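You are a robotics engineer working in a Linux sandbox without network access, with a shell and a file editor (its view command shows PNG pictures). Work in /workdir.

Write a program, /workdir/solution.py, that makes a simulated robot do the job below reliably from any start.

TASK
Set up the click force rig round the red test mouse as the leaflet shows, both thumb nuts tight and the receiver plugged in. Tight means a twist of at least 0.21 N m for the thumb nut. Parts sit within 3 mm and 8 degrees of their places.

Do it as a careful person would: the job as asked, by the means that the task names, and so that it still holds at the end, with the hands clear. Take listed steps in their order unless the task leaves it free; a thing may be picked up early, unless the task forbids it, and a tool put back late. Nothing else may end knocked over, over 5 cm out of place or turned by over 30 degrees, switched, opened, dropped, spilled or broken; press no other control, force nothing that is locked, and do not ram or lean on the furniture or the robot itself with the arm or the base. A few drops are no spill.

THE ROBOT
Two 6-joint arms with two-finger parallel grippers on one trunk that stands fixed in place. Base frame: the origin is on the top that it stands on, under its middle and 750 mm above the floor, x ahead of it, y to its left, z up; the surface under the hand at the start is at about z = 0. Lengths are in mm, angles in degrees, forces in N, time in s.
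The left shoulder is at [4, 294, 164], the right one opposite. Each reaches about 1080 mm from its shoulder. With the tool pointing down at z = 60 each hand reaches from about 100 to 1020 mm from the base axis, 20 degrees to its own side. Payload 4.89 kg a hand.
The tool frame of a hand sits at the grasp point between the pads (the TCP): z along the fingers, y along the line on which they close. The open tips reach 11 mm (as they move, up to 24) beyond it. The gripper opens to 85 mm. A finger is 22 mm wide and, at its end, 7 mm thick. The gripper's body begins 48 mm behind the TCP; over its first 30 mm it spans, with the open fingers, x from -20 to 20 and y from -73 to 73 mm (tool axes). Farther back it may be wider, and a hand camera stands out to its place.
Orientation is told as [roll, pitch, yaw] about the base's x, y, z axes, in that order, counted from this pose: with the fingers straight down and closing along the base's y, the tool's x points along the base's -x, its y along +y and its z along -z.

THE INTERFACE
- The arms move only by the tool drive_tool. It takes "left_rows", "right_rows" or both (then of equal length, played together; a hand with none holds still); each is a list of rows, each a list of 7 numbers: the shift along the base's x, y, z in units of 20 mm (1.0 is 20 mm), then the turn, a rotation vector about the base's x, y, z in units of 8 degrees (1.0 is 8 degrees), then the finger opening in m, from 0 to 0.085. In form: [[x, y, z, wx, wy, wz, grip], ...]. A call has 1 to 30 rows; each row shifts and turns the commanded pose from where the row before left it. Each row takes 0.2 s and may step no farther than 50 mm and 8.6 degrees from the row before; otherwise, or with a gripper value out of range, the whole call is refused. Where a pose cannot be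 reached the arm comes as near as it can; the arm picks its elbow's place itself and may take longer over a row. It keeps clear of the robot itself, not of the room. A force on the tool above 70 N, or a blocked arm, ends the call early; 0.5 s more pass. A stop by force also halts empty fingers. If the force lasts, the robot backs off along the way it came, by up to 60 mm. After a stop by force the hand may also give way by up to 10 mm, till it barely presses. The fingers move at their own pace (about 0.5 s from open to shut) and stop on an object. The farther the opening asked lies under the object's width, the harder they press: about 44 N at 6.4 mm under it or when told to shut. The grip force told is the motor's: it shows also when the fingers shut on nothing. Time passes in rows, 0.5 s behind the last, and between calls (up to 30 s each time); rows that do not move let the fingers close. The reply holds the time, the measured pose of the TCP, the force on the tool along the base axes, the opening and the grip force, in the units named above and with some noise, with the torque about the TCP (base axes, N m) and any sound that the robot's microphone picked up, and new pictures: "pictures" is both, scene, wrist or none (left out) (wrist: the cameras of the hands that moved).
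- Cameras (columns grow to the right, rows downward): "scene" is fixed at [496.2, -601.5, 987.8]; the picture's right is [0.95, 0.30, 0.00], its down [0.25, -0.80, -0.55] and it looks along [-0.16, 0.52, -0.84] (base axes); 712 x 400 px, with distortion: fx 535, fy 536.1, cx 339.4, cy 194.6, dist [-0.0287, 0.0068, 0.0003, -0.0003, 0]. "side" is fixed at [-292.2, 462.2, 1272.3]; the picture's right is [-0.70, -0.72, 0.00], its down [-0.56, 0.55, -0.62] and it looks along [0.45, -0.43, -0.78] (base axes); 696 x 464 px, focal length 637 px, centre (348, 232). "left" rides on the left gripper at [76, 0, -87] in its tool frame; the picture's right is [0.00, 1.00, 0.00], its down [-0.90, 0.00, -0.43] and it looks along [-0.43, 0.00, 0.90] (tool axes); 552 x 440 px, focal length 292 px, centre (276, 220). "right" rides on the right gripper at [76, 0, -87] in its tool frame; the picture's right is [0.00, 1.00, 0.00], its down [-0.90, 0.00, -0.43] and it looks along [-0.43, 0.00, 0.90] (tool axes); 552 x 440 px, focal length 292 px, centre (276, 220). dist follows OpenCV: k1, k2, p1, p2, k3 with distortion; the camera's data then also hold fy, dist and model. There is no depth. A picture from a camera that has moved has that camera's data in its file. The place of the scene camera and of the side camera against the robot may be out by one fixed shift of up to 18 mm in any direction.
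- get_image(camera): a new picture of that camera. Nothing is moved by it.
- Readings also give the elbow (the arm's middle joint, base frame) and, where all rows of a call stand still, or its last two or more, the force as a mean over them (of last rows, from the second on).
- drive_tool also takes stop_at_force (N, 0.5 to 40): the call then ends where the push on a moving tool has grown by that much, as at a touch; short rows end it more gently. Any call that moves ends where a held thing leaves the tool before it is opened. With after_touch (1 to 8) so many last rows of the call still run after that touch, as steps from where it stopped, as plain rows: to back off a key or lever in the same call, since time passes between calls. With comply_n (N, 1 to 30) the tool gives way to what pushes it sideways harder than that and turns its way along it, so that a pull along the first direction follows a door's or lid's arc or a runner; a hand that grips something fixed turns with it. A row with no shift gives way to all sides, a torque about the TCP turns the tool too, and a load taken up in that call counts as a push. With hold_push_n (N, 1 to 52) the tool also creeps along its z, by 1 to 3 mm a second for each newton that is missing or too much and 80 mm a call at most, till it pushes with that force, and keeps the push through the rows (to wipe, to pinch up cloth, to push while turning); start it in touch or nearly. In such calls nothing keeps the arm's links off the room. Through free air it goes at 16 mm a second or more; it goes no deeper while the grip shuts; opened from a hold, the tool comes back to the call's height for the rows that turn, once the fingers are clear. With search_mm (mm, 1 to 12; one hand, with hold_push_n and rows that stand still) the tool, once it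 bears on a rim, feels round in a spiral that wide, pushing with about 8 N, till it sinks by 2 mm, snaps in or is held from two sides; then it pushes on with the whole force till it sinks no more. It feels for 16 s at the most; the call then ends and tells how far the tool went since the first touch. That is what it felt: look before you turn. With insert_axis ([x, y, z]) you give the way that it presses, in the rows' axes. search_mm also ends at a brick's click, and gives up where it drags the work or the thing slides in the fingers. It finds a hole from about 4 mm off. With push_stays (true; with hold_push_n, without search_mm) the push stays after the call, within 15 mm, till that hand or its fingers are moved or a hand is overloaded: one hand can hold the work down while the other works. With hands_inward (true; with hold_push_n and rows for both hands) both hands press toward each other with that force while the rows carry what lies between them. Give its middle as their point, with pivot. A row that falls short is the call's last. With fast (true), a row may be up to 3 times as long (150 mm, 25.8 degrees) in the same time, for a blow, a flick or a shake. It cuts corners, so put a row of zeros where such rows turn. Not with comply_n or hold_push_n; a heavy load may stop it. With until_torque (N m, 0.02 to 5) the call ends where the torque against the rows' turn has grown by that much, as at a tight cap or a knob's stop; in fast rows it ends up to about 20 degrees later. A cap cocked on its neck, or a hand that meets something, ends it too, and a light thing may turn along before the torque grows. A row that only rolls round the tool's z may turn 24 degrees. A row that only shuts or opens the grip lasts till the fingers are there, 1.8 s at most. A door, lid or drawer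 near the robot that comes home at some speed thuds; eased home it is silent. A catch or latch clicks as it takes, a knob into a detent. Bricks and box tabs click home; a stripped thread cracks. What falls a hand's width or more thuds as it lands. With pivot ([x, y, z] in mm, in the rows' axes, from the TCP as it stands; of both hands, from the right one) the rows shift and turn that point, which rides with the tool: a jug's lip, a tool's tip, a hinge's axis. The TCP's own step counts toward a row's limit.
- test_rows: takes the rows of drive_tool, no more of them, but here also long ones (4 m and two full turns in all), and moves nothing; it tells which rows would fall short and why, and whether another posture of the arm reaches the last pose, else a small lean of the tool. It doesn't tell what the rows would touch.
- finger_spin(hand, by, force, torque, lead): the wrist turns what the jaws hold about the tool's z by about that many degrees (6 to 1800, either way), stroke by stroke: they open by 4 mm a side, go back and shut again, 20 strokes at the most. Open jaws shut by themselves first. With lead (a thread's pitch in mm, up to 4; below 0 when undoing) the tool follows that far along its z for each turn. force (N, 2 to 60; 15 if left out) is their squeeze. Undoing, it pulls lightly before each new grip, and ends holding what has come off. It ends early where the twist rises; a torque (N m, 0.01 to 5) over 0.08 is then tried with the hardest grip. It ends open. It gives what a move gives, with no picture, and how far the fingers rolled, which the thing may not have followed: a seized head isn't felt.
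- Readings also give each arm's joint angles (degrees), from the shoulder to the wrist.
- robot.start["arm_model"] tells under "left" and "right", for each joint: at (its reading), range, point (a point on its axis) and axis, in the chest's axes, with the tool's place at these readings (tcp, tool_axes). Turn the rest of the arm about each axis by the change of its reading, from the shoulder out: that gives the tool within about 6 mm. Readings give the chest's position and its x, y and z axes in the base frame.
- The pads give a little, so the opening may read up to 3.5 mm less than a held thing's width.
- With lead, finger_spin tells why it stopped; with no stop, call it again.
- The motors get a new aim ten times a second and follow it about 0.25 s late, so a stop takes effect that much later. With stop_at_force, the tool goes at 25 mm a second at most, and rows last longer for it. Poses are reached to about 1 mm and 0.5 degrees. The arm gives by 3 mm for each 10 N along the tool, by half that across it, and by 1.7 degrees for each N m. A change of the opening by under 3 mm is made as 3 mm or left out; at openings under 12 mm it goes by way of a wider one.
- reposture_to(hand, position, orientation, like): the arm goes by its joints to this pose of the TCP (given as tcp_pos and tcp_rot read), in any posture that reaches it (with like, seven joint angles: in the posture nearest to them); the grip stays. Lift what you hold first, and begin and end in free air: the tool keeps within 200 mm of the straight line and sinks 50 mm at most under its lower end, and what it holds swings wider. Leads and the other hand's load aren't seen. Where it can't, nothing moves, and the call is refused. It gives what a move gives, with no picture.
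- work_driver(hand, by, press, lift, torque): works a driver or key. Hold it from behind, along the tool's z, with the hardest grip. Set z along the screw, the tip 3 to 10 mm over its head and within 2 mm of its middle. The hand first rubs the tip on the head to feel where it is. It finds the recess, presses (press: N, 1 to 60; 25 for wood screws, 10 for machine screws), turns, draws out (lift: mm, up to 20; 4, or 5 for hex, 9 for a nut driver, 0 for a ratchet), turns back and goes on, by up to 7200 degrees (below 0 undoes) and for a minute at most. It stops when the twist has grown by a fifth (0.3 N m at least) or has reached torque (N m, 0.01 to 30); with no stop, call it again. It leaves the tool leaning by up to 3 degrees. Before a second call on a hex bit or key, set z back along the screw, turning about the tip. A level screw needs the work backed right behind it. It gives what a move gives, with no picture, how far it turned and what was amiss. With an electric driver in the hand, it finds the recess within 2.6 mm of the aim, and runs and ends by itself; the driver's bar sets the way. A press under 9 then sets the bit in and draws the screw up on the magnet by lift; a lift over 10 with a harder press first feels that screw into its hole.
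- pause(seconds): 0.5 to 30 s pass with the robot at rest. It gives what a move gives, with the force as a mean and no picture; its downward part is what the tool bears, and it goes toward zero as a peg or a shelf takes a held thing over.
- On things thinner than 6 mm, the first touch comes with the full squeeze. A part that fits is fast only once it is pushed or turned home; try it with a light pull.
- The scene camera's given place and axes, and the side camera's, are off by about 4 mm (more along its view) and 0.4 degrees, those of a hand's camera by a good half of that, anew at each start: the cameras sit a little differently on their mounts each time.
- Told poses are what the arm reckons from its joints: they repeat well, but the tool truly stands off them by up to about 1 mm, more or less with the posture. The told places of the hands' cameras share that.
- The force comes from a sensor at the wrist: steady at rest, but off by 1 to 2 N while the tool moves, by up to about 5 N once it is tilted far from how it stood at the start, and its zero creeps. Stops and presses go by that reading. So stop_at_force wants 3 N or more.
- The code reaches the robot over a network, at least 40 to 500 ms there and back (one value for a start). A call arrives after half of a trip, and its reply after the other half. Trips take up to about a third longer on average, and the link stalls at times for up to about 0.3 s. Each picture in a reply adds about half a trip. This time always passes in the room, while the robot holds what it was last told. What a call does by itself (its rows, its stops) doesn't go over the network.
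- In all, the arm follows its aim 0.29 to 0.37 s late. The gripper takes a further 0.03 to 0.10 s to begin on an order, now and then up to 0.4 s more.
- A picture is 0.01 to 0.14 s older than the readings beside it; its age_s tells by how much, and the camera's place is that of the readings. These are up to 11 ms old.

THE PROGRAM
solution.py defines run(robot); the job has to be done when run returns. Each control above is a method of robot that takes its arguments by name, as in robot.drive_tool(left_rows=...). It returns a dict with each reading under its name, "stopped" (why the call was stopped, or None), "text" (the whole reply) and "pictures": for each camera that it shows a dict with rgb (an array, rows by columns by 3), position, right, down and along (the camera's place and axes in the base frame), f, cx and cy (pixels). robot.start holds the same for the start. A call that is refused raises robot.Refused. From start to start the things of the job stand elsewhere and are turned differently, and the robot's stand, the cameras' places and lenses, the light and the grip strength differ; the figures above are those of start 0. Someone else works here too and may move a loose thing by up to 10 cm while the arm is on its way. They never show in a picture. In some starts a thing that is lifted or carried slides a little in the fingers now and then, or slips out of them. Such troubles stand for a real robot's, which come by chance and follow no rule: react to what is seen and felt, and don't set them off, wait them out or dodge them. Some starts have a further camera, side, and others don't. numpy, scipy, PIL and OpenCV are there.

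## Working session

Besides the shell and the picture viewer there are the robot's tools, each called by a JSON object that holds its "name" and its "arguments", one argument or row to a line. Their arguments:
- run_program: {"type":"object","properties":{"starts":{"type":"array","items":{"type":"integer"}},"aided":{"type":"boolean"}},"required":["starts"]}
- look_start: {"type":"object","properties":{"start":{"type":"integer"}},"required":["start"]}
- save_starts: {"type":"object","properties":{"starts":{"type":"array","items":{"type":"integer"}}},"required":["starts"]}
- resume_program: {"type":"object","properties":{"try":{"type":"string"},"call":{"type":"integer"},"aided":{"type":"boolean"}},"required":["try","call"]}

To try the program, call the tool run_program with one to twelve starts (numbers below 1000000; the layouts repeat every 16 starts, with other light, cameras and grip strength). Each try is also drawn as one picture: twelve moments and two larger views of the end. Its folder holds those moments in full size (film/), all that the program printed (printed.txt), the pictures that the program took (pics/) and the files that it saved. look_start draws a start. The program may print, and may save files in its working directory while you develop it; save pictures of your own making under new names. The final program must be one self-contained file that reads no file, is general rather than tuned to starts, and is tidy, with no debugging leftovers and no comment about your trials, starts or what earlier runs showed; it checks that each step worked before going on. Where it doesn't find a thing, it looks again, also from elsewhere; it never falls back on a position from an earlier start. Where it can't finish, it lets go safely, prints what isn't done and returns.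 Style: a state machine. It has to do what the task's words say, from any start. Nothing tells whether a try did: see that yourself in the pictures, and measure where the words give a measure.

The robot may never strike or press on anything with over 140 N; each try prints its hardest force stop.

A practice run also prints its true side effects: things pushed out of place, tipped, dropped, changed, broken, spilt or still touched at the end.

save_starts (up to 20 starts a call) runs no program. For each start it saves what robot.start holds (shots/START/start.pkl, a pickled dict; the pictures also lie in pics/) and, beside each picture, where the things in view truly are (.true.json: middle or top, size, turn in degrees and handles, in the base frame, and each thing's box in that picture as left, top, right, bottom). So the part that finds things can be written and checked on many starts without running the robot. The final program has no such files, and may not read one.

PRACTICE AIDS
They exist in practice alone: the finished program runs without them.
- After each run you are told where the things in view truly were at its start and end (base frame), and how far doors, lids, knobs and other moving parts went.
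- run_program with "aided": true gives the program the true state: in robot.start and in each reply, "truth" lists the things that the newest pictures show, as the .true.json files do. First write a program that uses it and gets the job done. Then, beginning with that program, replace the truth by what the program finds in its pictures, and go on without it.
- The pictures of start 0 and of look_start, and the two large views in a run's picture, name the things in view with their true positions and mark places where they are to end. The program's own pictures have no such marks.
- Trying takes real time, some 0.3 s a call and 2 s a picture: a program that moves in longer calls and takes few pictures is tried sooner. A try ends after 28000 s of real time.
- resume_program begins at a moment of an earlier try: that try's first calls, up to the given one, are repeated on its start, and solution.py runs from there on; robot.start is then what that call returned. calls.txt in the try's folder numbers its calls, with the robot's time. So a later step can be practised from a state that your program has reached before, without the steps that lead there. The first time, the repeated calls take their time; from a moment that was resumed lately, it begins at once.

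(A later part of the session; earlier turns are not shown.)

```bash
cd /workdir; cat src/47_scene.py
```

```text
class Patch:
    """A patch of one paint in a view: its outline, and its middle, length and heading on the table."""

    def __init__(self, view, pixels):
        self.view, self.hull = view, cv2.convexHull(pixels).astype(np.float32)
        (x, y), sides, yaw = cv2.minAreaRect(view.on_level(self.hull[:, 0], 12.0)[:, :2].astype(np.float32))
        self.spot, self.width, self.length = np.array([x, y, 12.0]), min(sides), max(sides)
        self.middle, self.yaw = view.project(self.spot), yaw + 90 * (sides[1] > sides[0])

    def likeness(self, hull):
        """How well it matches another convex outline: their common area over their joint area."""
        common = cv2.intersectConvexConvex(self.hull, hull)[0]
        return common / (cv2.contourArea(self.hull) + cv2.contourArea(hull) - common + 1e-6)

    def likeness_to(self, points):
        return self.likeness(cv2.convexHull(self.view.project(points).astype(np.float32)))


def crossing(first, second):
    """Where the lines of sight to two patches come nearest to each other, and by how much they miss there."""
    rays = [unit(patch.spot - patch.view.eye) for patch in (first, second)]
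    reaches = np.linalg.lstsq(np.c_[rays[0], -rays[1]], second.view.eye - first.view.eye, rcond=None)[0]
    ends = [patch.view.eye + reach * ray for patch, reach, ray in zip((first, second), reaches, rays)]
    return np.mean(ends, axis=0), np.linalg.norm(ends[0] - ends[1]) if rays[0] @ rays[1] < 0.98 else np.inf


def poses_like(kind, patches, centre):
    """A few poses near the centre, at any attitude, in which a part would look like the patches."""
    shape, random = SHAPES[kind], np.random.default_rng(0)

    def likeness(pose):
        return np.mean([patch.likeness_to(apply(pose, shape.points - shape.centre)) for patch in patches])

    starts = [shift(centre) @ turn(vector) for vector in Rotation.random(300, random_state=0).as_rotvec(degrees=True)]
    for pose in sorted(starts, key=likeness, reverse=True)[:14 if PARTS[kind].symmetry else 6]:
        best = likeness(pose)
        if best > 0.35:
            for spread in np.geomspace(12, 2, 120):
                trial = pose @ shift(random.normal(0, shape.radius * spread / 200, 3)) @ turn(random.normal(0, spread, 3))
                best, pose = max((best, pose), (likeness(trial), trial), key=lambda option: option[0])
            yield pose @ shift(-shape.centre)


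def level_freedoms(thing):
    """The ways in which a thing at rest on a level surface can be out of place."""
    is_round = thing.kind in PARTS and not PARTS[thing.kind].symmetry and abs(thing.pose[2, 2]) > 0.999
    return sliding(X, Y) + ([] if is_round else turning(thing, Z))


def overlap(first, second):
    """How deep two things would lie in each other."""
    if np.linalg.norm(first.centre - second.centre) > first.shape.radius + second.shape.radius:
        return 0.0
    small, large = sorted((first, second), key=lambda thing: thing.shape.radius)
    points = apply(inverse(large.pose) @ small.pose, np.vstack([small.shape.skin] + [piece.centre for piece in small.shape.pieces]))
    return max(-(points @ piece.planes[:, :3].T + piece.planes[:, 3]).max(axis=1).min() for piece in large.shape.pieces)


def holder_under(thing):
    """The holder, in a list, where the thing is the receiver standing in it."""
    stands = thing.kind == "receiver" and thing.tilt < 1 and abs(thing.pose[2, 3] - HOLDER_FLOOR) < 1
    return [Thing("holder", raised(thing.pose, -HOLDER_FLOOR))] if stands else []


class Scene:
    """Where everything is: the fittings of the workplace, the loose parts and the parts built into the rig."""
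    CREDIBLE, LIKELY, CERTAIN = 0.4, 0.5, 0.64

    def __init__(self):
        self.fittings = {"mast": Thing("mast", np.eye(4))}
        self.loose, self.built = [], []
        self.work_radius = 540.0

    @property
    def things(self):
        return [*self.fittings.values(), *self.built, *self.loose]

    def ground(self, point):
        """The height of the level surface under the point."""
        for kind in ("plate", "rack", "holder"):
            if kind in self.fittings:
                low, high = SHAPES[kind].boxes[0]
                local = apply(inverse(self.fittings[kind].pose), point)
                if (low < local)[:2].all() and (local < high)[:2].all():
                    return float(high[2])
        return 0.0

    def is_possible(self, thing):
        """Whether a part can rest like this: not on a brink, and not inside something else."""
        if holder_under(thing):
            return True
        return (len({self.ground(spot) for spot in thing.centre + circle(4, count=4)}) == 1
                and all(overlap(thing, other) < 2 for other in [*self.fittings.values(), *self.built]))

    def guesses(self, paint, patch):
        """The parts, in every way that they can rest, that a patch of paint might be, and how like it they look."""
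        if paint == "white":  # of a standing pin, often only the top is lit
            pose = raised(shift(patch.view.on_level(patch.middle, 26.0)), -26.0)
            yield Thing("pin", pose), 0.2 + patch.likeness_to(apply(pose, circle(5, 26.0)))
        for kind, part in PARTS.items():
            if part.paint != paint or not 0.2 < patch.length / (2 * SHAPES[kind].radius) < 1.5:
                continue
            for tilt, level in itertools.product(part.tilts, (0.0, PLATE_TOP, RACK_TOP)):
                in_holder = kind == "receiver" and tilt == 0
                attitude, floor = turn(Y, tilt), level + HOLDER_FLOOR * in_holder
                height = Thing(kind, resting_pose(kind, attitude, 0, (0, 0, floor))).centre[2]
                x, y, _ = patch.view.on_level(patch.middle, height)
                if level != (0.0 if in_holder else self.ground((x, y, 0))):
                    continue
                if in_holder:
                    yaws = range(-75, 90, 30)
                elif not part.symmetry and tilt % 180 == 0:
                    yaws = [0]
                else:
                    halved = part.reversible or (part.symmetry == 180 and tilt == 0)
                    turns = np.arange(0, 180 if halved else 360, 180 if SHAPES[kind].radius > 30 else 45)
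                    yaws = patch.yaw + turns
                for angle in yaws:
                    pose = resting_pose(kind, attitude, angle, (x, y, floor))
                    yield Thing(kind, pose), 0.1 * (tilt % 180 == 0) + patch.likeness_to(apply(pose, SHAPES[kind].points))

    def weigh(self, thing, views, reach, others):
        """The thing fitted to its best views, scored by its edges and its paint; None where they show too little."""
        results = []
        for view in sorted(views, key=lambda view: np.linalg.norm(view.eye - thing.centre)):
            if len(results) < 3 and view.overlooks(thing.centre, thing.shape.radius):
                found = fit(thing, [view], level_freedoms(thing), reach, others + holder_under(thing))
                result = Thing(thing.kind, found.pose, found.score * min(1.0, 0.5 + found.share / 1.6),
                               found.share ** 2 * view.scale(thing.centre), thing.failures)
                if found.share > 0.4:
                    result.score *= view.painted_share(result) if thing.kind in PARTS else 1.0
                    results.append(result)
        if not results:
            return None
        best = max(results, key=lambda result: result.sharpness * result.score)
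        best.score = np.average([result.score for result in results], weights=[result.sharpness for result in results])
        return best

    def patches(self, view, paint):
        """The patches of a paint in the work area that are not on the rig's or the workplace's own surfaces."""
        plate = self.fittings["plate"]
        alike = ("leaflet", "mast") if paint == "black" else ("leaflet",)
        margin = int(1000 / view.eye[2])
        ignored = view.silhouette([thing for thing in self.fittings.values() if thing.kind in alike]
                                  + [thing for thing in self.built if PARTS[thing.kind].paint == paint], margin)
        if paint == "white":
            bright = [piece.points for piece in plate.shape.pieces[2:]] + LETTERING
            ignored |= view.cover([apply(plate.pose, points) for points in bright], margin)
        patches = []
        for strength, span in itertools.product(range(1, int(view.paints[paint].max()) + 1), (3, 11)):
            mask = ((view.paints[paint] >= strength) & ~ignored).astype(np.uint8)
            groups = cv2.connectedComponents(cv2.dilate(mask, np.ones((span, span), np.uint8)))[1] * mask
            for rows, columns in value_indices(groups, ignore_value=0).values():
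                if len(rows) > 14:
                    patch = Patch(view, np.c_[columns, rows].astype(np.int32))
                    if (view.overlooks(patch.spot) and np.linalg.norm(patch.spot - plate.centre) < self.work_radius
                            and patch.width > 3 and all(patch.likeness(other.hull) < 0.7 for other in patches)):
                        patches.append(patch)
        return patches

    def discover(self, views, known):
        """Parts that account for the patches of paint that nothing known accounts for."""
        found, standing = [], [*self.fittings.values(), *self.built]
        for paint, view in itertools.product(dict.fromkeys(part.paint for part in PARTS.values()), views):
            for patch in self.patches(view, paint):
                sure = [thing for thing in known + found if thing.score > self.CERTAIN
                        and (PARTS[thing.kind].paint == paint or paint in ("white", "black"))]
                if view.covers(sure, patch.middle):
                    continue
                guesses = dict(self.guesses(paint, patch))
                options = []
                for guess in sorted(guesses, key=guesses.get, reverse=True)[:14]:
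                    if guesses[guess] < 0.33 or (options and options[-1].score > 0.85):
                        break
                    option = self.weigh(guess, [view], np.clip(guess.shape.radius / 5, 4, 12), standing)
                    if option and option.score > self.CREDIBLE:
                        options.append(option)
                for option in sorted(options, key=lambda thing: -thing.score)[:3]:
                    option = self.weigh(option, views, 3, standing + [thing for thing in sure if overlap(thing, option) < 2])
                    if option and self.is_possible(option):
                        found.append(option)
        return found

    def discover_propped(self, kind, new_views, old_views):
        """Adds a part of this kind that rests on or against other things, if a new view and some other show it."""
        shape, views, options = SHAPES[kind], new_views + old_views, []
        others = [thing for thing in self.things if thing not in self.loose or (thing.kind != kind and thing.score > self.CERTAIN)]
        odd = [patch for view in views for patch in self.patches(view, PARTS[kind].paint)
               if not view.covers(set(others) & set(self.loose), patch.middle)]
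        pairs = {}
        for pair in itertools.takewhile(lambda pair: pair[0].view in new_views, itertools.combinations(odd, 2)):
            centre, miss = crossing(*pair)
            sizes = [cv2.minEnclosingCircle(patch.hull)[1] / patch.view.scale(centre) / shape.radius for patch in pair]
            if miss < 2 + shape.radius / 4 and 0 < centre[2] < 110 and 0.5 < min(sizes) <= max(sizes) < 1.25:
                pairs[pair] = miss / shape.radius + np.abs(np.subtract(sizes, 0.95)).sum()
        tried = []
        for pair in sorted(pairs, key=pairs.get):
            centre, both = crossing(*pair)[0], [patch.view for patch in pair]
            if len(tried) < 3 and all(np.linalg.norm(centre - other) > shape.radius for other in tried):
                tried.append(centre)
                options += [self.fit_freely(Thing(kind, pose), both, others) for pose in poses_like(kind, pair, centre)]
        options = [self.fit_freely(thing, [view for view in views if view.overlooks(thing.centre)], others)
                   for thing in sorted(options, key=lambda thing: -thing.score)[:3] if thing.score > self.CREDIBLE]
        best = max(options, key=lambda thing: thing.score, default=None)
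        note(None, ' propped', len(pairs), *([best.centre, best.tilt, best.score] if best else []))  # DEV
        if best and best.score > self.LIKELY:
            self.forget_at(best)
            self.loose.append(best)

    @staticmethod
    def fit_freely(thing, views, others):
        """The thing fitted to the views in all six freedoms; it scores only if it then bears on something."""
        slides, turns = sliding(*thing.pose[:3, :3].T), turning(thing, X, Y, Z)
        for freedoms, reach in ((slides[2:], thing.shape.height / 8), (slides, 3), (turns, 4), (slides + turns, 0), (slides + turns, 0)):
            found = fit(thing, views, freedoms, reach, others)
            thing = Thing(thing.kind, found.pose, 0.0)
        skin = apply(thing.pose, thing.shape.skin)
        near = cKDTree(np.vstack([apply(other.pose, other.shape.skin) for other in others])).query(skin, distance_upper_bound=6)[0]
        if skin[:, 2].min() > -3 and min(skin[:, 2].min(), near.min()) < 6 and all(overlap(thing, other) < 3 for other in others):
            thing.score = found.score * min(1.0, found.edges / 60) * np.mean([view.painted_share(thing, others) for view in views])
        return thing

    def update(self, views):
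        """Brings the loose things up to date with what the views show."""
        rack = self.fittings.get("rack")
        again = rack and self.weigh(rack, views, 4, self.things)
        if rack is None or (again and again.score < 0.3):
            rack = find_by_holes("rack", RACK_HOLES, RACK_TOP, views) or rack
        if rack:
            self.fittings["rack"] = rack

        unseen, seen = [], []
        for thing in self.loose:
            again = self.weigh(thing, views, 4, self.things)
            if again is None or (again.sharpness < 0.55 and again.score < thing.score):
                unseen.append(thing)
            else:
                seen.append(again)
        ranked = sorted(seen + unseen + self.discover(views, seen), key=lambda thing: -thing.score)
        self.loose = []
        for thing in ranked:
            surplus = sum(other.kind == thing.kind for other in self.loose + self.built) >= PARTS[thing.kind].count
            if thing.score > (self.CERTAIN if surplus else self.CREDIBLE) \
                    and all(overlap(thing, other) < 2 for other in self.loose):
                self.loose.append(thing)
        for thing in reversed(self.loose):
            for holder in holder_under(thing):
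                self.fittings["holder"] = self.weigh(holder, views, 6, [thing]) or holder

    def loose_of(self, kind):
        return [thing for thing in self.loose if thing.kind == kind]

    def forget_at(self, thing):
        self.loose = [other for other in self.loose if overlap(thing, other) < 2]

    def build(self, thing):
        self.forget_at(thing)
        self.built.append(thing)

    def nearest(self, thing, within):
        """The loose part of the same kind that is now about where the thing was, or None."""
        apart = {other: np.linalg.norm(other.centre - thing.centre) for other in self.loose_of(thing.kind)}
        return min((other for other in apart if apart[other] < within), key=apart.get, default=None)
```

```bash
cd /workdir; cat src/50_hand.py
```

```text
# ---------------------------------------------------------------------------- one hand

class Hand:
    """Drives one arm, and keeps its commanded pose (aim), its latest readings and what it holds (load, grip)."""
    PARKS = ((50, 350, 340), (25, 420, 400), (0, 460, 420), (75, 350, 340), (-20, 460, 420))  # swing, reach, height

    def __init__(self, robot, side):
        self.robot, self.side, self.other = robot, side, None
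        self.linkage = Linkage(robot.start["arm_model"][side], robot.start["chest position"])
        self.outward, self.camera = -self.linkage.sense, Camera()
        self.load, self.grip = None, None
        self.read(robot.start)
        self.aim, self.opening = self.pose, WIDE_OPEN
        self.parks = [shift(self.linkage.foot * (1, 1, 0)) @ turn(Z, self.outward * swing)
                      @ tool_pose((out, -self.outward * Linkage.SIDESTEP, height)) for swing, out, height in self.PARKS]
        self.parked_balls = [self.balls(park) for park in self.parks]
        self.shunned = []  # poses that gave trouble

    def read(self, reply):
        self.reply = reply
        self.pose = shift(reply[self.side + "_tcp_pos"])
        told = Rotation.from_euler("xyz", reply[self.side + "_tcp_rot"], degrees=True)
        self.pose[:3, :3] = told.as_matrix() @ np.diag([-1.0, 1.0, -1.0])
        self.gap = float(np.clip(reply[self.side + "_finger_gap"], 0, WIDE_OPEN))
        self.force = np.array(reply.get(self.side + "_mean force", reply[self.side + "_force"]), float)
        self.heard = reply.get("text", "").partition("heard:")[2].partition("\n")[0]
        if self.load:
            self.load.pose = self.pose @ self.grip

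    def balls(self, pose=None, limbs=("shoulder", "upper", "fore", "wrist", "hand")):
        solved = self.linkage.solve((self.pose if pose is None else pose)[None], self.gap)[1]
        return np.vstack([solved[limb][0] for limb in limbs])

    def line(self, start, end, step=30.0):
        """Poses one row apart, rolling the way round that the last joint allows."""
        tilt = np.cross(start[:3, 2], end[:3, 2])
        tilt = unit(tilt) * np.degrees(np.arctan2(np.linalg.norm(tilt), start[:3, 2] @ end[:3, 2]))
        roll = rotation_between(turn(tilt) @ start, end) @ end[:3, 2]

        def spaced(roll):
            count = int(np.ceil(max(distance(start, end) / step, np.hypot(np.linalg.norm(tilt), roll) / 8.3, 1)))
            poses = np.array([turn(tilt, k / count) @ start @ turn(Z, roll * k / count) for k in range(count + 1)])
            poses[:, :3, 3] = np.linspace(start[:3, 3], end[:3, 3], count + 1)
            return poses

        poses = spaced(roll)
        last_joint = np.unwrap(self.linkage.solve(poses, 0)[0][:, 5], period=360)
        surplus = 360 * np.round(last_joint[-1] / 360)
        return list((spaced(roll - self.linkage.sense * surplus) if surplus else poses)[1:])

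    def rows(self, poses):
        return {self.side + "_rows": [[*((end[:3, 3] - start[:3, 3]) / 20).tolist(),
                                       *(rotation_between(start, end) / 8).tolist(), self.opening / 1000]
                                      for start, end in zip([self.aim, *poses], poses)]}

    def drive(self, poses, look=False, **options):
        """Plays the poses as rows; returns False where the arm ended before the last."""
        for first in range(0, len(poses), 30):
            batch = poses[first:first + 30]
            if look and first + 30 >= len(poses):
                options["pictures"] = "wrist"
            self.read(self.robot.drive_tool(**self.rows(batch), **options))
            if self.reply["stopped"] or "out of reach" in self.reply["text"]:
                self.aim = self.pose
                return False
            self.aim = batch[-1]
        return True

    def follow(self, poses):
        if not self.drive(poses):
            raise Trouble(f"the {self.side} arm stopped on its way: {self.reply['stopped'] or 'out of reach'}")

    def move(self, pose, step=30.0):
        self.follow(self.line(self.aim, pose, step))

    def settle(self, pose):
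        """Moves to the pose, and takes out what the arm stays off it; it moves by whole mm and half degrees only."""
        self.move(pose)
        for _ in range(2):
            short, askew = (pose - self.pose)[:3, 3], rotation_between(self.pose, pose)
            short, askew = np.round(short) * (np.abs(short) > 0.6), np.round(2 * askew) / 2 * (np.abs(askew) > 0.35)
            if short.any() or askew.any():
                self.aim = shift(pose[:3, 3] - short) @ turn(-askew) @ shift(-pose[:3, 3]) @ pose
                self.move(pose)

    def snapped(self, pose):
        """The aim, whole mm from the present one, that brings the tool nearest to the pose."""
        return shift((self.aim - pose)[:3, 3] + np.round((pose - self.pose)[:3, 3])) @ pose

    def trim(self, pose, point):
        """Picks the whole-mm steps that bring a point of the tool's frame, along the closing line, to where the pose has it."""
        steps, closing = np.mgrid[-1:2, -1:2, 0:1].reshape(3, -1).T, pose[:3, 1]
        for _ in range(3):
            left = apply(pose - self.pose, point) - steps
            best = (np.abs(left @ closing) + 0.1 * (left ** 2).sum(axis=1) + 0.1 * steps.any(axis=1)).argmin()
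            if steps[best].any():
                self.move(shift(steps[best]) @ self.aim)

    def feel(self, pose, force, step=1.5):
        """Creeps toward the pose; returns whether something stopped the hand."""
        return not self.drive(self.line(self.aim, pose, step), stop_at_force=force)

    def press(self, force):
        """Pushes the load straight down, feeling round for its way if it bears on a rim."""
        self.drive([self.aim] * 4, hold_push_n=force, search_mm=3, insert_axis=[0, 0, -1])
        self.aim = self.pose

    def spin(self, **arguments):
        """Turns what is between the fingers; returns why that stopped early, if it did."""
        self.read(self.robot.finger_spin(hand=self.side, **arguments))
        self.aim, self.opening = self.pose, self.gap
        return self.reply["stopped"] or ""

    def set_fingers(self, opening):
        self.opening = float(np.clip(opening, 0, WIDE_OPEN))
        self.drive([self.aim] * 2)

    def pinch(self, opening):
        """Like set_fingers, but slowly enough not to knock over what is balanced between the fingers."""
        rows = [[0.0] * 6 + [gap / 1000] for gap in np.linspace(self.opening, opening, int(abs(self.opening - opening) / 3) + 1)[1:]]
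        self.opening = opening
        self.read(self.robot.drive_tool(**{self.side + "_rows": rows + rows[-1:]}))

    def look(self):
        picture = self.robot.get_image(camera=self.side)["pictures"][self.side]
        balls = np.vstack([self.balls(limbs=("shoulder", "upper", "fore")), self.other.balls(), MAST_POLE])
        view = View(picture, self.camera, self.pose[:3, 3], self.gap, balls)
        if self.load:
            self.load.pose = view.tool @ self.grip
        return view


# ---------------------------------------------------------------------------- keeping clear

def extents(poses, boxes):
    """Lowest and highest corners, poses by boxes, of the upright boxes round the boxes that each pose carries."""
    middles = np.einsum("nij,bj->nbi", poses[:, :3, :3], boxes.mean(axis=1)) + poses[:, None, :3, 3]
    halves = np.einsum("nij,bj->nbi", np.abs(poses[:, :3, :3]), (boxes[:, 1] - boxes[:, 0]) / 2)
    return middles - halves, middles + halves


def lowest(poses, boxes):
    return extents(poses, boxes)[0][..., 2].min(axis=1)


def least_distance(points, poses, boxes, limit):
    """For each pose, how near the points come to the boxes that it carries, up to the limit."""
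    def between(points, lows, highs):
        low, high = lows.reshape(-1, 3).min(axis=0) - limit, highs.reshape(-1, 3).max(axis=0) + limit
        for axis in (2, 1, 0):
            points = points[(points[:, axis] > low[axis]) & (points[:, axis] < high[axis])]
        return points

    least = np.full(len(poses), float(limit))
    for first in range(0, len(poses), 6):
        batch = slice(first, first + 6)
        lows, highs = extents(poses[batch], boxes)
        around = between(points, lows, highs)
        for index, (low, high) in enumerate(boxes if len(around) else ()):
            near = between(around, lows[:, index], highs[:, index])
            if len(near):
                local = (near - poses[batch, None, :3, 3]) @ poses[batch, :3, :3]
                over = np.maximum(np.abs(local - (low + high) / 2) - (high - low) / 2, 0)
                least[batch] = np.minimum(least[batch], np.sqrt(np.einsum("npi,npi->np", over, over).min(axis=1)))
    return least


class Space:
    """Tells how much room an arm has among the things as they are now, and finds ways through them."""
    BERTH, CRUISE = 14.0, 52.0

    def __init__(self, scene, leave_out=None):
        self.leaflet = scene.fittings.get("leaflet")
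        self.skin = np.vstack([apply(thing.pose, thing.shape.skin) for thing in scene.things if thing is not leave_out])
        self.tall = cKDTree(self.skin[self.skin[:, 2] > 45][::5])

    def arm_room(self, hand, poses, gap, others):
        """For each pose, the room to spare: to the arm's limits, itself and tall things, then to each other arm pose."""
        joints, limbs = hand.linkage.solve(poses, gap)
        low, high = hand.linkage.limits.T
        body, arm, tip, whole = (np.concatenate([limbs[name] for name in names], axis=1) for names in (
            ("shoulder", "upper"), ("fore", "wrist"), ("wrist", "hand"), ("upper", "fore", "wrist", "hand")))
        room = [4 * np.minimum(joints - low - 6, high - joints - 6).min(axis=1), 4 * (joints[:, 2] - 22),
                4 * (68 - np.abs(joints[:, 4] - 90)), ball_gap(tip, body) - 43, ball_gap(limbs["hand"], limbs["fore"]) - 10,
                ball_gap(whole, MAST_POLE) - 22, (arm[..., 2] - arm[..., 3]).min(axis=1) - 60,
                (self.tall.query(arm[..., :3], distance_upper_bound=90)[0] - arm[..., 3]).min(axis=1) - 12]
        if self.leaflet:
            x, y, z = np.moveaxis(apply(inverse(self.leaflet.pose), tip[..., :3]), -1, 0)
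            off_neighbours = np.maximum(STATION_REACH - np.abs(y), z / np.tan(np.radians(LEAFLET_SLANT)) - x)
            room.append((np.minimum(BENCH_DEPTH - x, off_neighbours) - tip[..., 3]).min(axis=1))
        return np.array([np.min(room, axis=0)] + [ball_gap(whole, balls) - 40 for balls in others])

    def finger_room(self, poses, width, opening):
        """For each pose, how near the hand comes to other things while it comes down and shuts."""
        boxes = hand_boxes(opening)
        skin = self.skin[self.skin[:, 2] > lowest(poses, hand_boxes(width)).min() - 1.2]
        room = [least_distance(skin, poses, hand_boxes(width)[:4], 10.0), lowest(poses, boxes[4:]) - 4,
                least_distance(self.skin, poses, boxes[-4:], 14.0) - 4]
        return np.min(room + [least_distance(skin, backed_off(poses, lift), boxes, 10.0) for lift in (0, 28, 56)], axis=0)

    def travel_room(self, hand, poses):
        """The room to spare for moving at speed: well off all things, and higher than any loose part stands."""
        poses = np.array(poses)
        room = list(self.arm_room(hand, poses, hand.gap, [hand.other.balls()]))
        moving = [(poses, hand_boxes(hand.gap))]
        if hand.load:
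            moving.append((poses @ hand.grip, hand.load.shape.boxes))
        elif abs(hand.opening - hand.gap) > 3:
            moving = [(poses, np.vstack([hand_boxes(hand.gap), hand_boxes(hand.opening)]))]
        for carriers, boxes in moving:
            room += [least_distance(self.skin, carriers, boxes, self.BERTH) - self.BERTH, lowest(carriers, boxes) - self.CRUISE]
        return np.array(room)

    def waypoints(self, hand, start, goal):
        """Poses that a way might lead through: over its ends, and scattered between them."""
        random, floor = np.random.default_rng(0), max(start[2, 3], goal[2, 3])
        poses = [raised(pose, floor + lift - pose[2, 3]) for pose in (start, goal) for lift in (1, 25, 50, 85, 130, 200)]
        for spread in np.geomspace(25, 200, 70):
            share = random.choice([0, 1, random.random()])
            point = start[:3, 3] * (1 - share) + goal[:3, 3] * share + random.normal(0, spread, 3)
            point = np.clip(point, (120, -620, min(start[2, 3], goal[2, 3])), (620, 620, 420))
            like = start if random.random() > share else goal
            poses.append(shift(point - like[:3, 3]) @ like if random.random() < 0.7
                         else tool_pose(point, hand.linkage.easy_yaw(point) + random.uniform(-120, 120)))
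        return np.array(poses)

    def route(self, hand, goal):
        """The rows of a low and short way to the goal that nowhere has less room than its ends, or None."""
        ends = self.travel_room(hand, [hand.aim, goal])
        if ends[:2, 1].min() < -6 or ends[2, 1] < 0.5 - self.BERTH:
            return None
        needed = np.minimum(ends.min(axis=1, keepdims=True), 0) - 0.4
        direct = hand.line(hand.aim, goal)
        if (self.travel_room(hand, direct) >= needed).all():
            return direct
        nodes = self.waypoints(hand, hand.aim, goal)
        nodes = np.array([hand.aim, goal, *nodes[(self.travel_room(hand, nodes) >= needed).all(axis=0)]])
        points, rolls = nodes[:, :3, 3], hand.linkage.solve(nodes, hand.gap)[0][:, 5]
        costs = np.linalg.norm((points[:, None] - points) * (1, 1, 2), axis=2) + 0.5 * np.abs(rolls[:, None] - rolls) + 15
        legs = {}
        while len(legs) < 250:
            before, way = dijkstra(costs, indices=0, return_predecessors=True)[1], [1]
            while way[0] > 0:
                way.insert(0, before[way[0]])
            if way[0] < 0:
                break
            for leg in zip(way, way[1:]):
                if leg not in legs:
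                    legs[leg] = hand.line(*nodes[list(leg)])
                    blocked = (self.travel_room(hand, legs[leg]) < needed).any(axis=0)
                    if blocked.any():
                        costs += 40 * (costs > 0) * passes_near(points, legs[leg][blocked.argmax()][:3, 3], 25)
                        costs[leg] = 0
                        break
            else:
                return [pose for leg in zip(way, way[1:]) for pose in legs[leg]]
        return None


def passes_near(points, spot, radius):
    """For each pair of points, whether the line between them passes within the radius of the spot."""
    lines, offsets = points - points[:, None], (spot - points)[:, None]
    share = np.clip((lines * offsets).sum(axis=2) / ((lines ** 2).sum(axis=2) + 1e-9), 0, 1)
    return np.linalg.norm(offsets - share[..., None] * lines, axis=2) < radius
```

```bash
cd /workdir; cat src/60_planning.py src/65_crew.py
```

```text
# ---------------------------------------------------------------------------- planning

NUT_TORQUE, THREAD_PITCH = 0.3, 1.25  # N m, with a margin over the 0.21 asked for; mm
GUIDE_PLAY = 1.1  # how far a plunger gets from its guide's axis with its bush against the wall of the bridge's hole
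NEED_FASTENING = ("receiver", "nut", "plunger")
ON_SHOW = ("mouse", "receiver", "bridge", "nut", "weight")  # in the finished rig


@dataclass(eq=False)
class Step:
    """One part's place in the rig's frame, how far it slides down to get there, and the step whose part guides it."""
    name: str
    kind: str
    seat: np.ndarray
    depth: float
    guide: "Step" = None
    short: float = 0.0  # how far above its seat the hand's way down ends
    offset: tuple = (0, 0, 0)  # of a bush's hole from its seat, since the bridge has play on its posts
    footing: float = 0.7  # how far downhill a plunger's tip is to stand: the farther, the less its weight leans out
    part: Thing = None  # stands in the scene for what is on the seat
    touched: bool = False  # a part may have got onto the seat
    fastened: bool = False
    done: bool = False
    failures: float = 0.0

    @property
    def delicate(self):
        return self.kind in ("plunger", "weight")

    @property
    def side(self):
        return np.sign(self.seat[1, 3])

    def reopen(self):
        self.done, self.failures, self.fastened = False, self.failures + 1.5 * self.done, self.fastened and not self.delicate

    def leaning(self, at_tip, at_bush):
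        """A plunger's seat, moved so far downhill; being top-heavy, it slides off the button unless it leans that way."""
        downhill = apply(turn(Z, self.side * DOWNHILL), X)
        lean = turn(np.cross(Z, downhill), np.degrees((at_bush - at_tip) / (BUSH_TOP - BUTTON_TOP)))
        return shift(self.guide.offset + at_tip * downhill) @ self.seat @ lean

    @property
    def as_set_in(self):
        return self.leaning(-GUIDE_PLAY, GUIDE_PLAY + 0.3)

    @property
    def as_trued(self):
        return self.leaning(self.footing, GUIDE_PLAY + 0.15)

    @property
    def as_weighted(self):
        return self.leaning(self.footing, GUIDE_PLAY)


def leaflet_steps():
    steps = [Step(f"locating pin {n}", "pin", shift(*at, PLATE_TOP - 9), 9) for n, at in enumerate(PIN_HOLES, 1)]
    steps += [Step("receiver", "receiver", shift(*SOCKET, SOCKET_TOP - 11), 11),
              Step("mouse", "mouse", shift(-2.7, 0, PLATE_TOP), 19)]
    steps += [Step(f"spacer {n}", "spacer", shift(*at, PLATE_TOP), POST_TOP - PLATE_TOP) for n, at in enumerate(POSTS, 1)]
    bridge = Step("bridge", "bridge", upright((25, 0, 54), 90), POST_TOP - 54)
    steps.append(bridge)
    steps += [Step(f"thumb nut {n}", "nut", shift(*at, 66), POST_TOP - 66, short=8.6) for n, at in enumerate(POSTS, 1)]
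    guides = [bridge, bridge]
    for kind, z, depth, short in (("bush", 55, 11, 0), ("plunger", BUTTON_TOP, 35, 1.5), ("weight", 84, 25, 1.1)):
        guides = [Step(f"{kind} {n + 1}", kind, shift(*GUIDES[n], z), depth, guides[n], short) for n in range(2)]
        steps += guides
    return steps


def same_poses(kind, pose):
    """The poses that a part in this pose cannot be told from, as far as they have its y axis about level."""
    part, middle = PARTS[kind], shift(SHAPES[kind].centre)
    poses = [pose]
    if part.reversible:
        poses = [option for option in (pose, pose @ middle @ turn(Y, 180) @ inverse(middle)) if option[2, 2] > -0.3]
    if part.symmetry or abs(pose[2, 2]) > 0.999:
        return [option @ turn(Z, spin) for option in poses for spin in np.arange(0, 360, part.symmetry or 15)]
    return [option @ turn(Z, heading(option[2]) + spin) for option in poses for spin in (0, 180)]


def by_attitude(kind, poses, costs):
    """The poses and all that look the same, with their costs, in groups that have the same side of the part up."""
    groups = {}
    for pose, cost in zip(poses, costs):
        for option in same_poses(kind, pose):
            groups.setdefault(tuple(option[2, :3].round(2)), []).append((option, cost))
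    return [tuple(np.array(column) for column in zip(*group)) for group in groups.values()]


def attitude_in_hand(hold, up, lean):
    """How a part is turned in the tool frame if it is taken with this lean while this side of it is up."""
    across = unit(np.cross(up, hold.closing))
    attitude = np.eye(4)
    attitude[:3, :3] = across, hold.closing, np.cross(across, hold.closing)
    return turn(Y, -lean) @ attitude


def grip_for(kind, hold, attitude, floors):
    """The part's pose in the tool frame that keeps the pads above the floors, and how much of the hold they then cover."""
    tip, face = tip_reach(hold.width), apply(attitude, hold.face)
    corners = rectangle(11, hold.width / 2 + 7, tip)
    offsets = np.mgrid[-16:16.1:0.5, 0:1, 5:35:0.5].reshape(3, -1).T - face.mean(axis=0)
    for up, height in floors + hold.floors:
        in_hand = apply(attitude, up)
        offsets = offsets[(corners @ in_hand).min() - offsets @ in_hand - (SHAPES[kind].points @ up).min() >= height]
    if not len(offsets):
        return None, 0.0
    x, _, z = np.moveaxis(face + offsets[:, None], -1, 0)
    held = np.clip(np.minimum(11 - np.abs(x), tip - z), 0, 1).mean(axis=1)
    best = (held - 0.002 * np.abs(x.mean(axis=1)) + 0.001 * z.mean(axis=1)).argmax()
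    return shift(offsets[best]) @ attitude, held[best]


@dataclass
class Stance:
    """A pose of the tool at a part, the opening of its fingers there, and how awkward that is."""
    pose: np.ndarray
    opening: float
    cost: float


@dataclass
class Plan:
    """How to take a part and where to put it: on its seat, or on the bench to be taken anew."""
    hand: Hand
    thing: Thing
    hold: Hold
    grip: np.ndarray
    pick: Stance
    put: Stance
    seats: bool
    cost: float
    tries: int = 0


class Planner:
    """Chooses the hand, the grip and the tool's poses for one loose part."""
    LEANS = (0, 15, -15, 30, -30, 36, -35, 41, -40, 45, 50)
    HOVER, CLEARANCE = 58.0, 1.6
    CRAMPED = 4.0  # the cost of a stance that has hardly room for the fingers

    def __init__(self, scene, hands, thing):
        self.scene, self.hands, self.thing = scene, hands, thing
        self.part, self.space = PARTS[thing.kind], Space(scene, leave_out=thing)

    def arm_costs(self, hand, poses, width):
        room = np.minimum(*(self.space.arm_room(hand, backed_off(poses, lift), width, hand.other.parked_balls)
                            for lift in (0, self.HOVER)))
        room = np.minimum(room[0], room[1:].max(axis=0))
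        for pose in hand.shunned:
            room[np.abs((poses - pose) / (0.3, 0.3, 0.3, 25)).max(axis=(1, 2)) < 1] = -1
        roll = hand.linkage.solve(poses, width)[0][:, 5]
        change = np.minimum(np.abs(poses - hand.aim)[:, :3, :3].max(axis=(1, 2)), 0.3)
        return np.where(room > 0, 2 * np.exp(-np.abs(room) / 12), np.inf) + (roll / 200) ** 2 + change

    def stances(self, poses, width, margins, hands, extra=0.0):
        """For each hand, a stance for each of these poses; the fingers open by the first margin that has room."""
        arm_costs = {hand: self.arm_costs(hand, poses, width) + extra for hand in hands}
        costs, openings = np.full(len(poses), np.inf), np.zeros(len(poses))
        for margin in margins:
            tight, opening = 0.5 * (margins[0] - margin), min(width + 2 * margin, WIDE_OPEN)
            open_to_question = np.isfinite(np.min(list(arm_costs.values()), axis=0)) & (costs > tight + 0.5)
            if open_to_question.any():
                room = self.space.finger_room(poses[open_to_question], width, opening)
                trial = np.full(len(poses), np.inf)
                trial[open_to_question] = np.where(room > 0.7, 12 / (1 + np.abs(room)) - 12 / 11, np.inf) + tight
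                openings[trial < costs], costs = opening, np.minimum(costs, trial)
        return {hand: [Stance(*values) for values in zip(poses, openings, costs + arm_costs[hand])] for hand in hands}

    def best_stances(self, *arguments):
        best = {hand: min(stances, key=lambda stance: stance.cost) for hand, stances in self.stances(*arguments).items()}
        return {hand: stance for hand, stance in best.items() if np.isfinite(stance.cost)}

    def plan_for(self, goals, costs, clearance, seats):
        """The best way to bring the part into one of the goal poses with one grip, or None."""
        kind, options, best = self.thing.kind, [], None
        for hold, (starts, _), ends, lean in itertools.product(
                self.part.holds, by_attitude(kind, [self.thing.pose], [0.0]),
                by_attitude(kind, goals, costs), self.LEANS):
            cants = [abs(poses[0, 2, :3] @ hold.closing) for poses in (starts, ends[0])]
            if cants[0] < 0.68 and cants[1] < 0.4 and not (seats and hold.penalty):
                attitude = attitude_in_hand(hold, starts[0, 2, :3], lean)
                put_lean = heading(apply(attitude, ends[0][0, 2, :3])[::-2] * (-1, 1))
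                if abs(put_lean) < 1 if seats and kind == "nut" else -46 < put_lean < 56:
                    cost = 0.07 * max(abs(lean), abs(put_lean)) + 0.03 * max(-lean, 0) + 3 * cants[0] + hold.penalty
                    options.append((cost, hold, attitude, starts, ends))
        for cost, hold, attitude, starts, (ends, end_costs) in sorted(options, key=lambda option: option[0]):
            lower = None
            for height in (self.CLEARANCE, 8, PLATE_TOP + 2, RACK_TOP + 2):
                grip, held = grip_for(kind, hold, attitude, ((starts[0, 2, :3], height), (ends[0, 2, :3], clearance)))
                if held < 0.22 or (best and best.cost < cost + 5 * (1 - held) + 1):
                    break
                if np.array_equal(grip, lower):
                    continue
                lower = grip
                picks = self.best_stances(starts @ inverse(grip), hold.width, (7, 4.5, 2.5), self.hands)
                puts = picks and self.best_stances(raised(ends @ inverse(grip), max(1 - clearance, 0)), hold.width,
                                                   (5, 3.5), list(picks), end_costs)
                for hand, put in puts.items():
                    total = cost + 5 * (1 - held) + picks[hand].cost + put.cost + distance(hand.aim, picks[hand].pose) / 800
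                    if best is None or total < best.cost:
                        best = Plan(hand, self.thing, hold, grip, picks[hand], put, seats, total)
        return best

    def free_spots(self):
        """A few places on the bench, far from all things and from each other, with a cost for each."""
        plate, feet = self.scene.fittings["plate"], [hand.linkage.foot + circle(150) for hand in self.hands]
        spots = apply(plate.pose, np.mgrid[-220:180:20, -380:400:20, 0:1].reshape(3, -1).T)
        spots = spots[spots[:, 0] > 110]
        room = cKDTree(np.vstack([self.space.skin, *feet])[:, :2]).query(spots[:, :2])[0] - self.thing.shape.radius
        merit = np.minimum(room, 70) - 0.08 * np.linalg.norm(spots - plate.centre, axis=1)
        chosen = []
        for index in np.argsort(-merit):
            if room[index] > 12 and len(chosen) < 8 and all(np.linalg.norm(spots[index] - spot) > 70 for spot, _ in chosen):
                chosen.append((spots[index], (merit.max() - merit[index]) / 25))
        return chosen

    def set_down_plan(self, tilt):
        """The best way to set the part down at this tilt where it is easy to take again, if lying from its top end."""
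        places = list(itertools.product(self.free_spots(), range(0, 360, 30) if tilt or self.part.symmetry else [0]))
        again = np.array([upright(spot, yaw) @ (tool_pose((25, 0, 28), 0, 45) if tilt else tool_pose((0, 0, 28)))
                          for (spot, _), yaw in places])
        costs = np.min([[stance.cost for stance in stances]
                        for stances in self.stances(again, 20.0, (7,), self.hands).values()], axis=0)
        costs += [cost for (_, cost), _ in places]
        goals = np.array([resting_pose(self.thing.kind, turn(Y, tilt), yaw, spot) for (spot, _), yaw in places])
        clearance = -3.0 if self.thing.tilt > 135 > tilt else self.CLEARANCE
        return self.plan_for(goals[np.isfinite(costs)], costs[np.isfinite(costs)] - costs.min(), clearance, False)

    def drag_plan(self, plan, seat):
        """The plan, changed to the shortest free slide over the bench after which the part can be lifted; or None."""
        thing, there = self.thing, copy.copy(self)
        obstacles = np.vstack([self.space.skin] + [circle(FOOT_RADIUS, 6, hand.linkage.foot, 90) for hand in self.hands])
        for far, way, spin in itertools.product(range(40, 200, 20), circle(1, count=16), (0, 20, -20, 40, -40)):
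            moves = np.array([upright(thing.centre + share * far * way, share * spin) @ shift(-thing.centre)
                              for share in np.linspace(0, 1, 12)])
            there.thing, tools = Thing(thing.kind, moves[-1] @ thing.pose), moves @ plan.pick.pose
            if distance(there.thing.pose, seat) + thing.shape.radius > self.scene.work_radius:
                continue
            room = least_distance(obstacles, moves @ thing.pose, thing.shape.boxes, 12)
            if room.min() > min(room[0], 8) - 0.5 and room[-1] > 11:
                stances = self.stances(tools, plan.hold.width, (5,), [plan.hand])[plan.hand]
                if all(np.isfinite(stance.cost) for stance in stances) and there.plan_to_seat(seat):
                    return replace(plan, put=stances[-1])
        return None

    def plan_to_seat(self, seat):
        return self.plan_for([seat], [0.0], self.part.sunk + self.CLEARANCE, True)

    def plan(self, seat):
        """Straight to the seat if that can be done, else to the bench: nearer to upright, or just to a freer place."""
        straight, detour, resting = self.plan_to_seat(seat), None, self.thing.resting_tilt
        propped = abs(self.thing.tilt - resting) > 0.05
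        if straight and straight.pick.cost < self.CRAMPED and not propped:
            return straight
        for tilt in dict.fromkeys([90 if resting == 180 else self.part.tilts[0], resting]):
            detour = detour or self.set_down_plan(tilt)
        if detour and not detour.hold.bears:
            detour = self.drag_plan(detour, seat)
        return detour if detour and (propped or not straight or detour.pick.cost < self.CRAMPED) else straight

    def replan(self, plan, seat):
        """The plan for the grip as it is now: to the seat if one is given and has room, else to the bench; or None."""
        hand, attitude = plan.hand, (plan.pick if plan.seats and 0 not in self.part.tilts else plan.put).pose @ plan.grip
        places = list(itertools.product(self.free_spots(), range(0, 360, 30)))
        choices = [(False, [resting_pose(self.thing.kind, attitude, yaw, spot) for (spot, _), yaw in places],
                    np.array([cost for (_, cost), _ in places]))]
        on_axis = hand.grip[2, 2] < -0.998 and np.linalg.norm(hand.grip[:2, 3]) < 2.5
        if seat is not None and (on_axis or self.thing.kind != "nut"):
            choices.insert(0, (True, same_poses(self.thing.kind, seat), 0.0))
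        for seats, goals, costs in choices:
            for put in self.best_stances(np.array(goals) @ inverse(hand.grip), plan.hold.width, (5, 3.5), [hand], costs).values():
                return replace(plan, grip=hand.grip, put=put, seats=seats, tries=plan.tries * seats,
                               pick=replace(plan.pick, pose=plan.pick.pose @ plan.grip @ inverse(hand.grip)))
        return None


# ---------------------------------------------------------------------------- both arms together

class Arms:
    """Moves the two hands about the scene without touching anything, and looks with their cameras."""

    def __init__(self, robot, scene):
        self.scene, self.hands = scene, [Hand(robot, side) for side in ("left", "right")]
        self.hands[0].other, self.hands[1].other = self.hands[::-1]

    def go(self, hand, goal):
        """Moves the hand along a clear way; returns False where there is none."""
        poses = [goal] if np.allclose(hand.aim, goal) else Space(self.scene).route(hand, goal)
        if poses:
            hand.follow(poses)
        return bool(poses)

    def rest(self, hand):
        return np.allclose(hand.aim, hand.parks[0]) or self.go(hand, hand.parks[0])

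    def rest_both(self):
        for hand in self.hands * 2:
            self.rest(hand)

    def reach(self, hand, goal, *later):
        """Like go, but first parks the other arm if it is in the way of the goal or of the later poses."""
        other = hand.other
        own, stay, *room = Space(self.scene).arm_room(hand, np.array([goal, *later]), hand.gap,
                                                      [other.balls(), *other.parked_balls]).min(axis=1)
        if own < -6:
            return False
        if stay > (0 if other.aim[2, 3] > 300 else 150) and self.go(hand, goal):
            return True
        for index in np.argsort(-np.minimum(room, 30), kind="stable"):
            if room[index] > 0:
                parked = self.go(other, other.parks[index]) or (self.rest(hand) and self.go(other, other.parks[index]))
                if parked and self.go(hand, goal):
                    return True
        return False

    def hover(self, spot, tool, turned=0.0):
        """Brings a hand into the tool pose, given from the spot, at any yaw; returns that hand, or None."""
        for hand in sorted(self.hands, key=lambda hand: np.linalg.norm(hand.aim[:3, 3] - spot)):
            for yaw in hand.linkage.easy_yaw(spot) + turned + np.array([0, 60, -60, 120, -120, 180]):
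                if self.reach(hand, upright(spot, yaw) @ tool):
                    return hand
        return None

    def look_at(self, spot, height, turned=0.0):
        """A view of the spot from above, in a list; an empty one where no hand gets there."""
        hand = self.hover(spot * (1, 1, 0), tool_pose((55, 40, height), 0, 10), turned)
        return [hand.look()] if hand else []

    def look_from(self, hand, poses):
        return [hand.look() for pose in poses if self.go(hand, pose)]

    def look_twice(self, hand):
        """Two views from near the hand's pose, which together tell depth."""
        middle, views = hand.aim, []
        for pose in (middle @ shift(0, -28, 0), middle @ shift(0, 28, 0), middle, raised(middle, 30)):
            if len(views) < 2:
                views += self.look_from(hand, [pose])
        return views

    def look_round(self, hand, attempt=0):
        """Views of the hand's half of the bench, from other places at each attempt."""
        side, swerve = hand.outward, 25 * np.sin(2.4 * attempt)
        self.rest(hand.other)
        return self.look_from(hand, [tool_pose((x - abs(swerve), side * y + swerve, 260), side * yaw + swerve, 10)
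                                     for x, y, yaw in ((330, 470, 90), (330, 260, 90), (150, 110, 0), (340, 40, 0))])

    def calibrate(self, hand):
        """Learns how the hand's camera sits, and with that the plate's pose; returns the views taken."""
        plate = self.scene.fittings["plate"]
        self.rest(hand.other)
        yaws = hand.linkage.easy_yaw(plate.centre) + np.array([-135, -45, 45, 135])
        views = self.look_from(hand, [upright(plate.pose[:3, 3], yaw) @ tool_pose((40, 0, height))
                                      for yaw, height in zip(yaws, (150, 120, 150, 120))])
        if len(views) < 2:
            raise Trouble(f"the {hand.side} hand does not get over the base plate")
        for _ in range(2):
            hand.camera.mount_error, pose, misfit = calibrated_mount(plate, views)
            plate.pose = upright(pose[:3, 3], heading(pose[:3, 0]))
            for view in views:
                view.mask_robot()
        note(self, 'calib', hand.side, len(views), hand.camera.mount_error, pose[:3, 3], round(misfit, 2))  # DEV
        return views


# ---------------------------------------------------------------------------- close looks

def rig_in(scene, views):
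    """The rig's pose as these views have it: the arm's readings are off by a little, differently in each posture."""
    plate = scene.fittings["plate"]
    landmarks = [thing for thing in scene.built if thing.kind in ("pin", "nut")]
    found = fit(plate, views, sliding(X, Y, Z) + turning(plate, Z), 1.5, scene.things, riders=landmarks)
    note(None, ' rig', found.pose[:3, 3] - plate.pose[:3, 3], rotation_between(plate.pose, found.pose)[2], found.score, found.edges)  # DEV
    if found.score < 0.2:
        raise Trouble("the base plate does not show where it was")
    return found.pose


def by_its_spigot(plunger, views, others):
    """The pose of a standing plunger, with its lean taken from where its spigot shows."""
    spigot = Thing("spigot", shift(apply(plunger.pose, COLLAR_TOP * Z) - COLLAR_TOP * Z))
    length = spigot.shape.height - COLLAR_TOP
    leans = [np.r_[way / 2, np.degrees(np.cross(Z, way)) / length] for way in (X, Y)]
    spigot.pose = fit(spigot, views, leans, 8, others).pose
    return fit(spigot, views, leans + sliding(X, Y, Z / 4), 0, others, stiffness=1.0).pose


def bore_shows(top, views):
    """Whether the views look into the dark, empty bore of a bush that has its top face in this pose."""
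    shades = [[view.sample(view.project(apply(top, circle(radius)))[None]).mean(axis=2) for radius in (1.2, 6.2)]
              for view in views if view.shows(view.project(top[:3, 3]))]
    return bool(shades) and all(np.median(middle) < 0.4 * np.percentile(face, 20) for middle, face in shades)


def part_on(seat, step, scene, views):
    """The step's part as it shows on its seat, on the way down to it or keeled over on it; or None."""
    if step.kind == "plunger" and bore_shows(seat @ shift(step.guide.offset + (BUSH_TOP - BUTTON_TOP) * Z), views):
        return None
    others, best = [thing for thing in scene.things if thing is not step.part], None
    guesses = [seat] + [raised(seat, lift) for lift in np.arange(step.depth, 2, -4.5)]
    if step.delicate:
        pivot = (60 - step.seat[2, 3]) * Z
        guesses += [seat @ shift(pivot - 2 * Z) @ turn(axis, 12) @ shift(-pivot) for axis in circle(1, count=8)]
    for guess in guesses:
        thing = Thing(step.kind, guess)
        tilts = turning(thing, X, Y)
        spins = turning(thing, Z) if PARTS[step.kind].symmetry else []
        for freedoms, reach in ((tilts + sliding(Z) if step.kind == "plunger" else sliding(X, Y, Z / 2), 4),
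                                (sliding(X, Y, Z) + tilts + spins, 0), (sliding(X, Y, Z) + tilts + spins, 0)):
            found = fit(thing, views, freedoms, reach, others, stiffness=2.0)
            thing.pose = found.pose
        painted = max(view.painted_share(thing, others) for view in views)
        thing.score = found.score * painted * min(1.0, found.edges / 40) - (0.0 if guess is seat else 0.1)
        if (thing.pose - seat)[2, 3] < (-6.5 if step.kind == "weight" else -4):
            thing.score = 0.0
        if best is None or thing.score > best.score:
            best = thing
        if best.score > 0.6:
            break
    if step.kind == "plunger":
        best.pose = by_its_spigot(best, views, others)
    note(None, ' on', step.kind, best.centre - apply(seat, best.shape.centre), best.tilt, best.score)  # DEV
    return best if best.score > 0.42 else None


def sits(part, seat):
    """Whether the part is in its place. Only a weight has the play to be just outside it, so it gets a margin."""
    off = part.centre - apply(seat, part.shape.centre)
    askew = np.linalg.norm(rotation_between(seat, part.pose)) if PARTS[part.kind].symmetry else part.tilt
    return np.hypot(*off[:2]) < (2.6 if part.kind == "weight" else 3) and abs(off[2]) < 3 and askew < 8


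def grip_in(hand, views):
    """The load's pose in the tool frame as the views have it; the known one unless another fits clearly better."""
    tool = views[-1].tool
    views = [view.moved_with_hand(views[-1]) for view in views]
    load = Thing(hand.load.kind, tool @ hand.grip)
    across, closing, along = tool[:3, :3].T
    slack = sliding(across, closing, along) + turning(load, across, closing, along)
    scores = {}
    for name, freedoms, reach, handicap in (("still", [], 0, 0.0), ("sunk", sliding(Z), 12, 0.12),
                                            ("swung", sliding(Z) + turning(load, closing), 10, 0.18),
                                            ("moved", sliding(across, along) + turning(load, closing), 7, 0.22)):
        pose = fit(load, views, freedoms, reach).pose if freedoms else load.pose
        scores[name] = fit(Thing(load.kind, pose), views, slack, 0, stiffness=150).score - handicap, pose
    best = max(scores, key=lambda name: scores[name][0])
    note(None, ' held', best, np.array([score for score, _ in scores.values()]), (inverse(tool) @ scores[best][1] - hand.grip)[:3, 3], rotation_between(load.pose, scores[best][1]) @ closing)  # DEV
    return hand.grip if best == "still" else inverse(tool) @ scores[best][1]
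```

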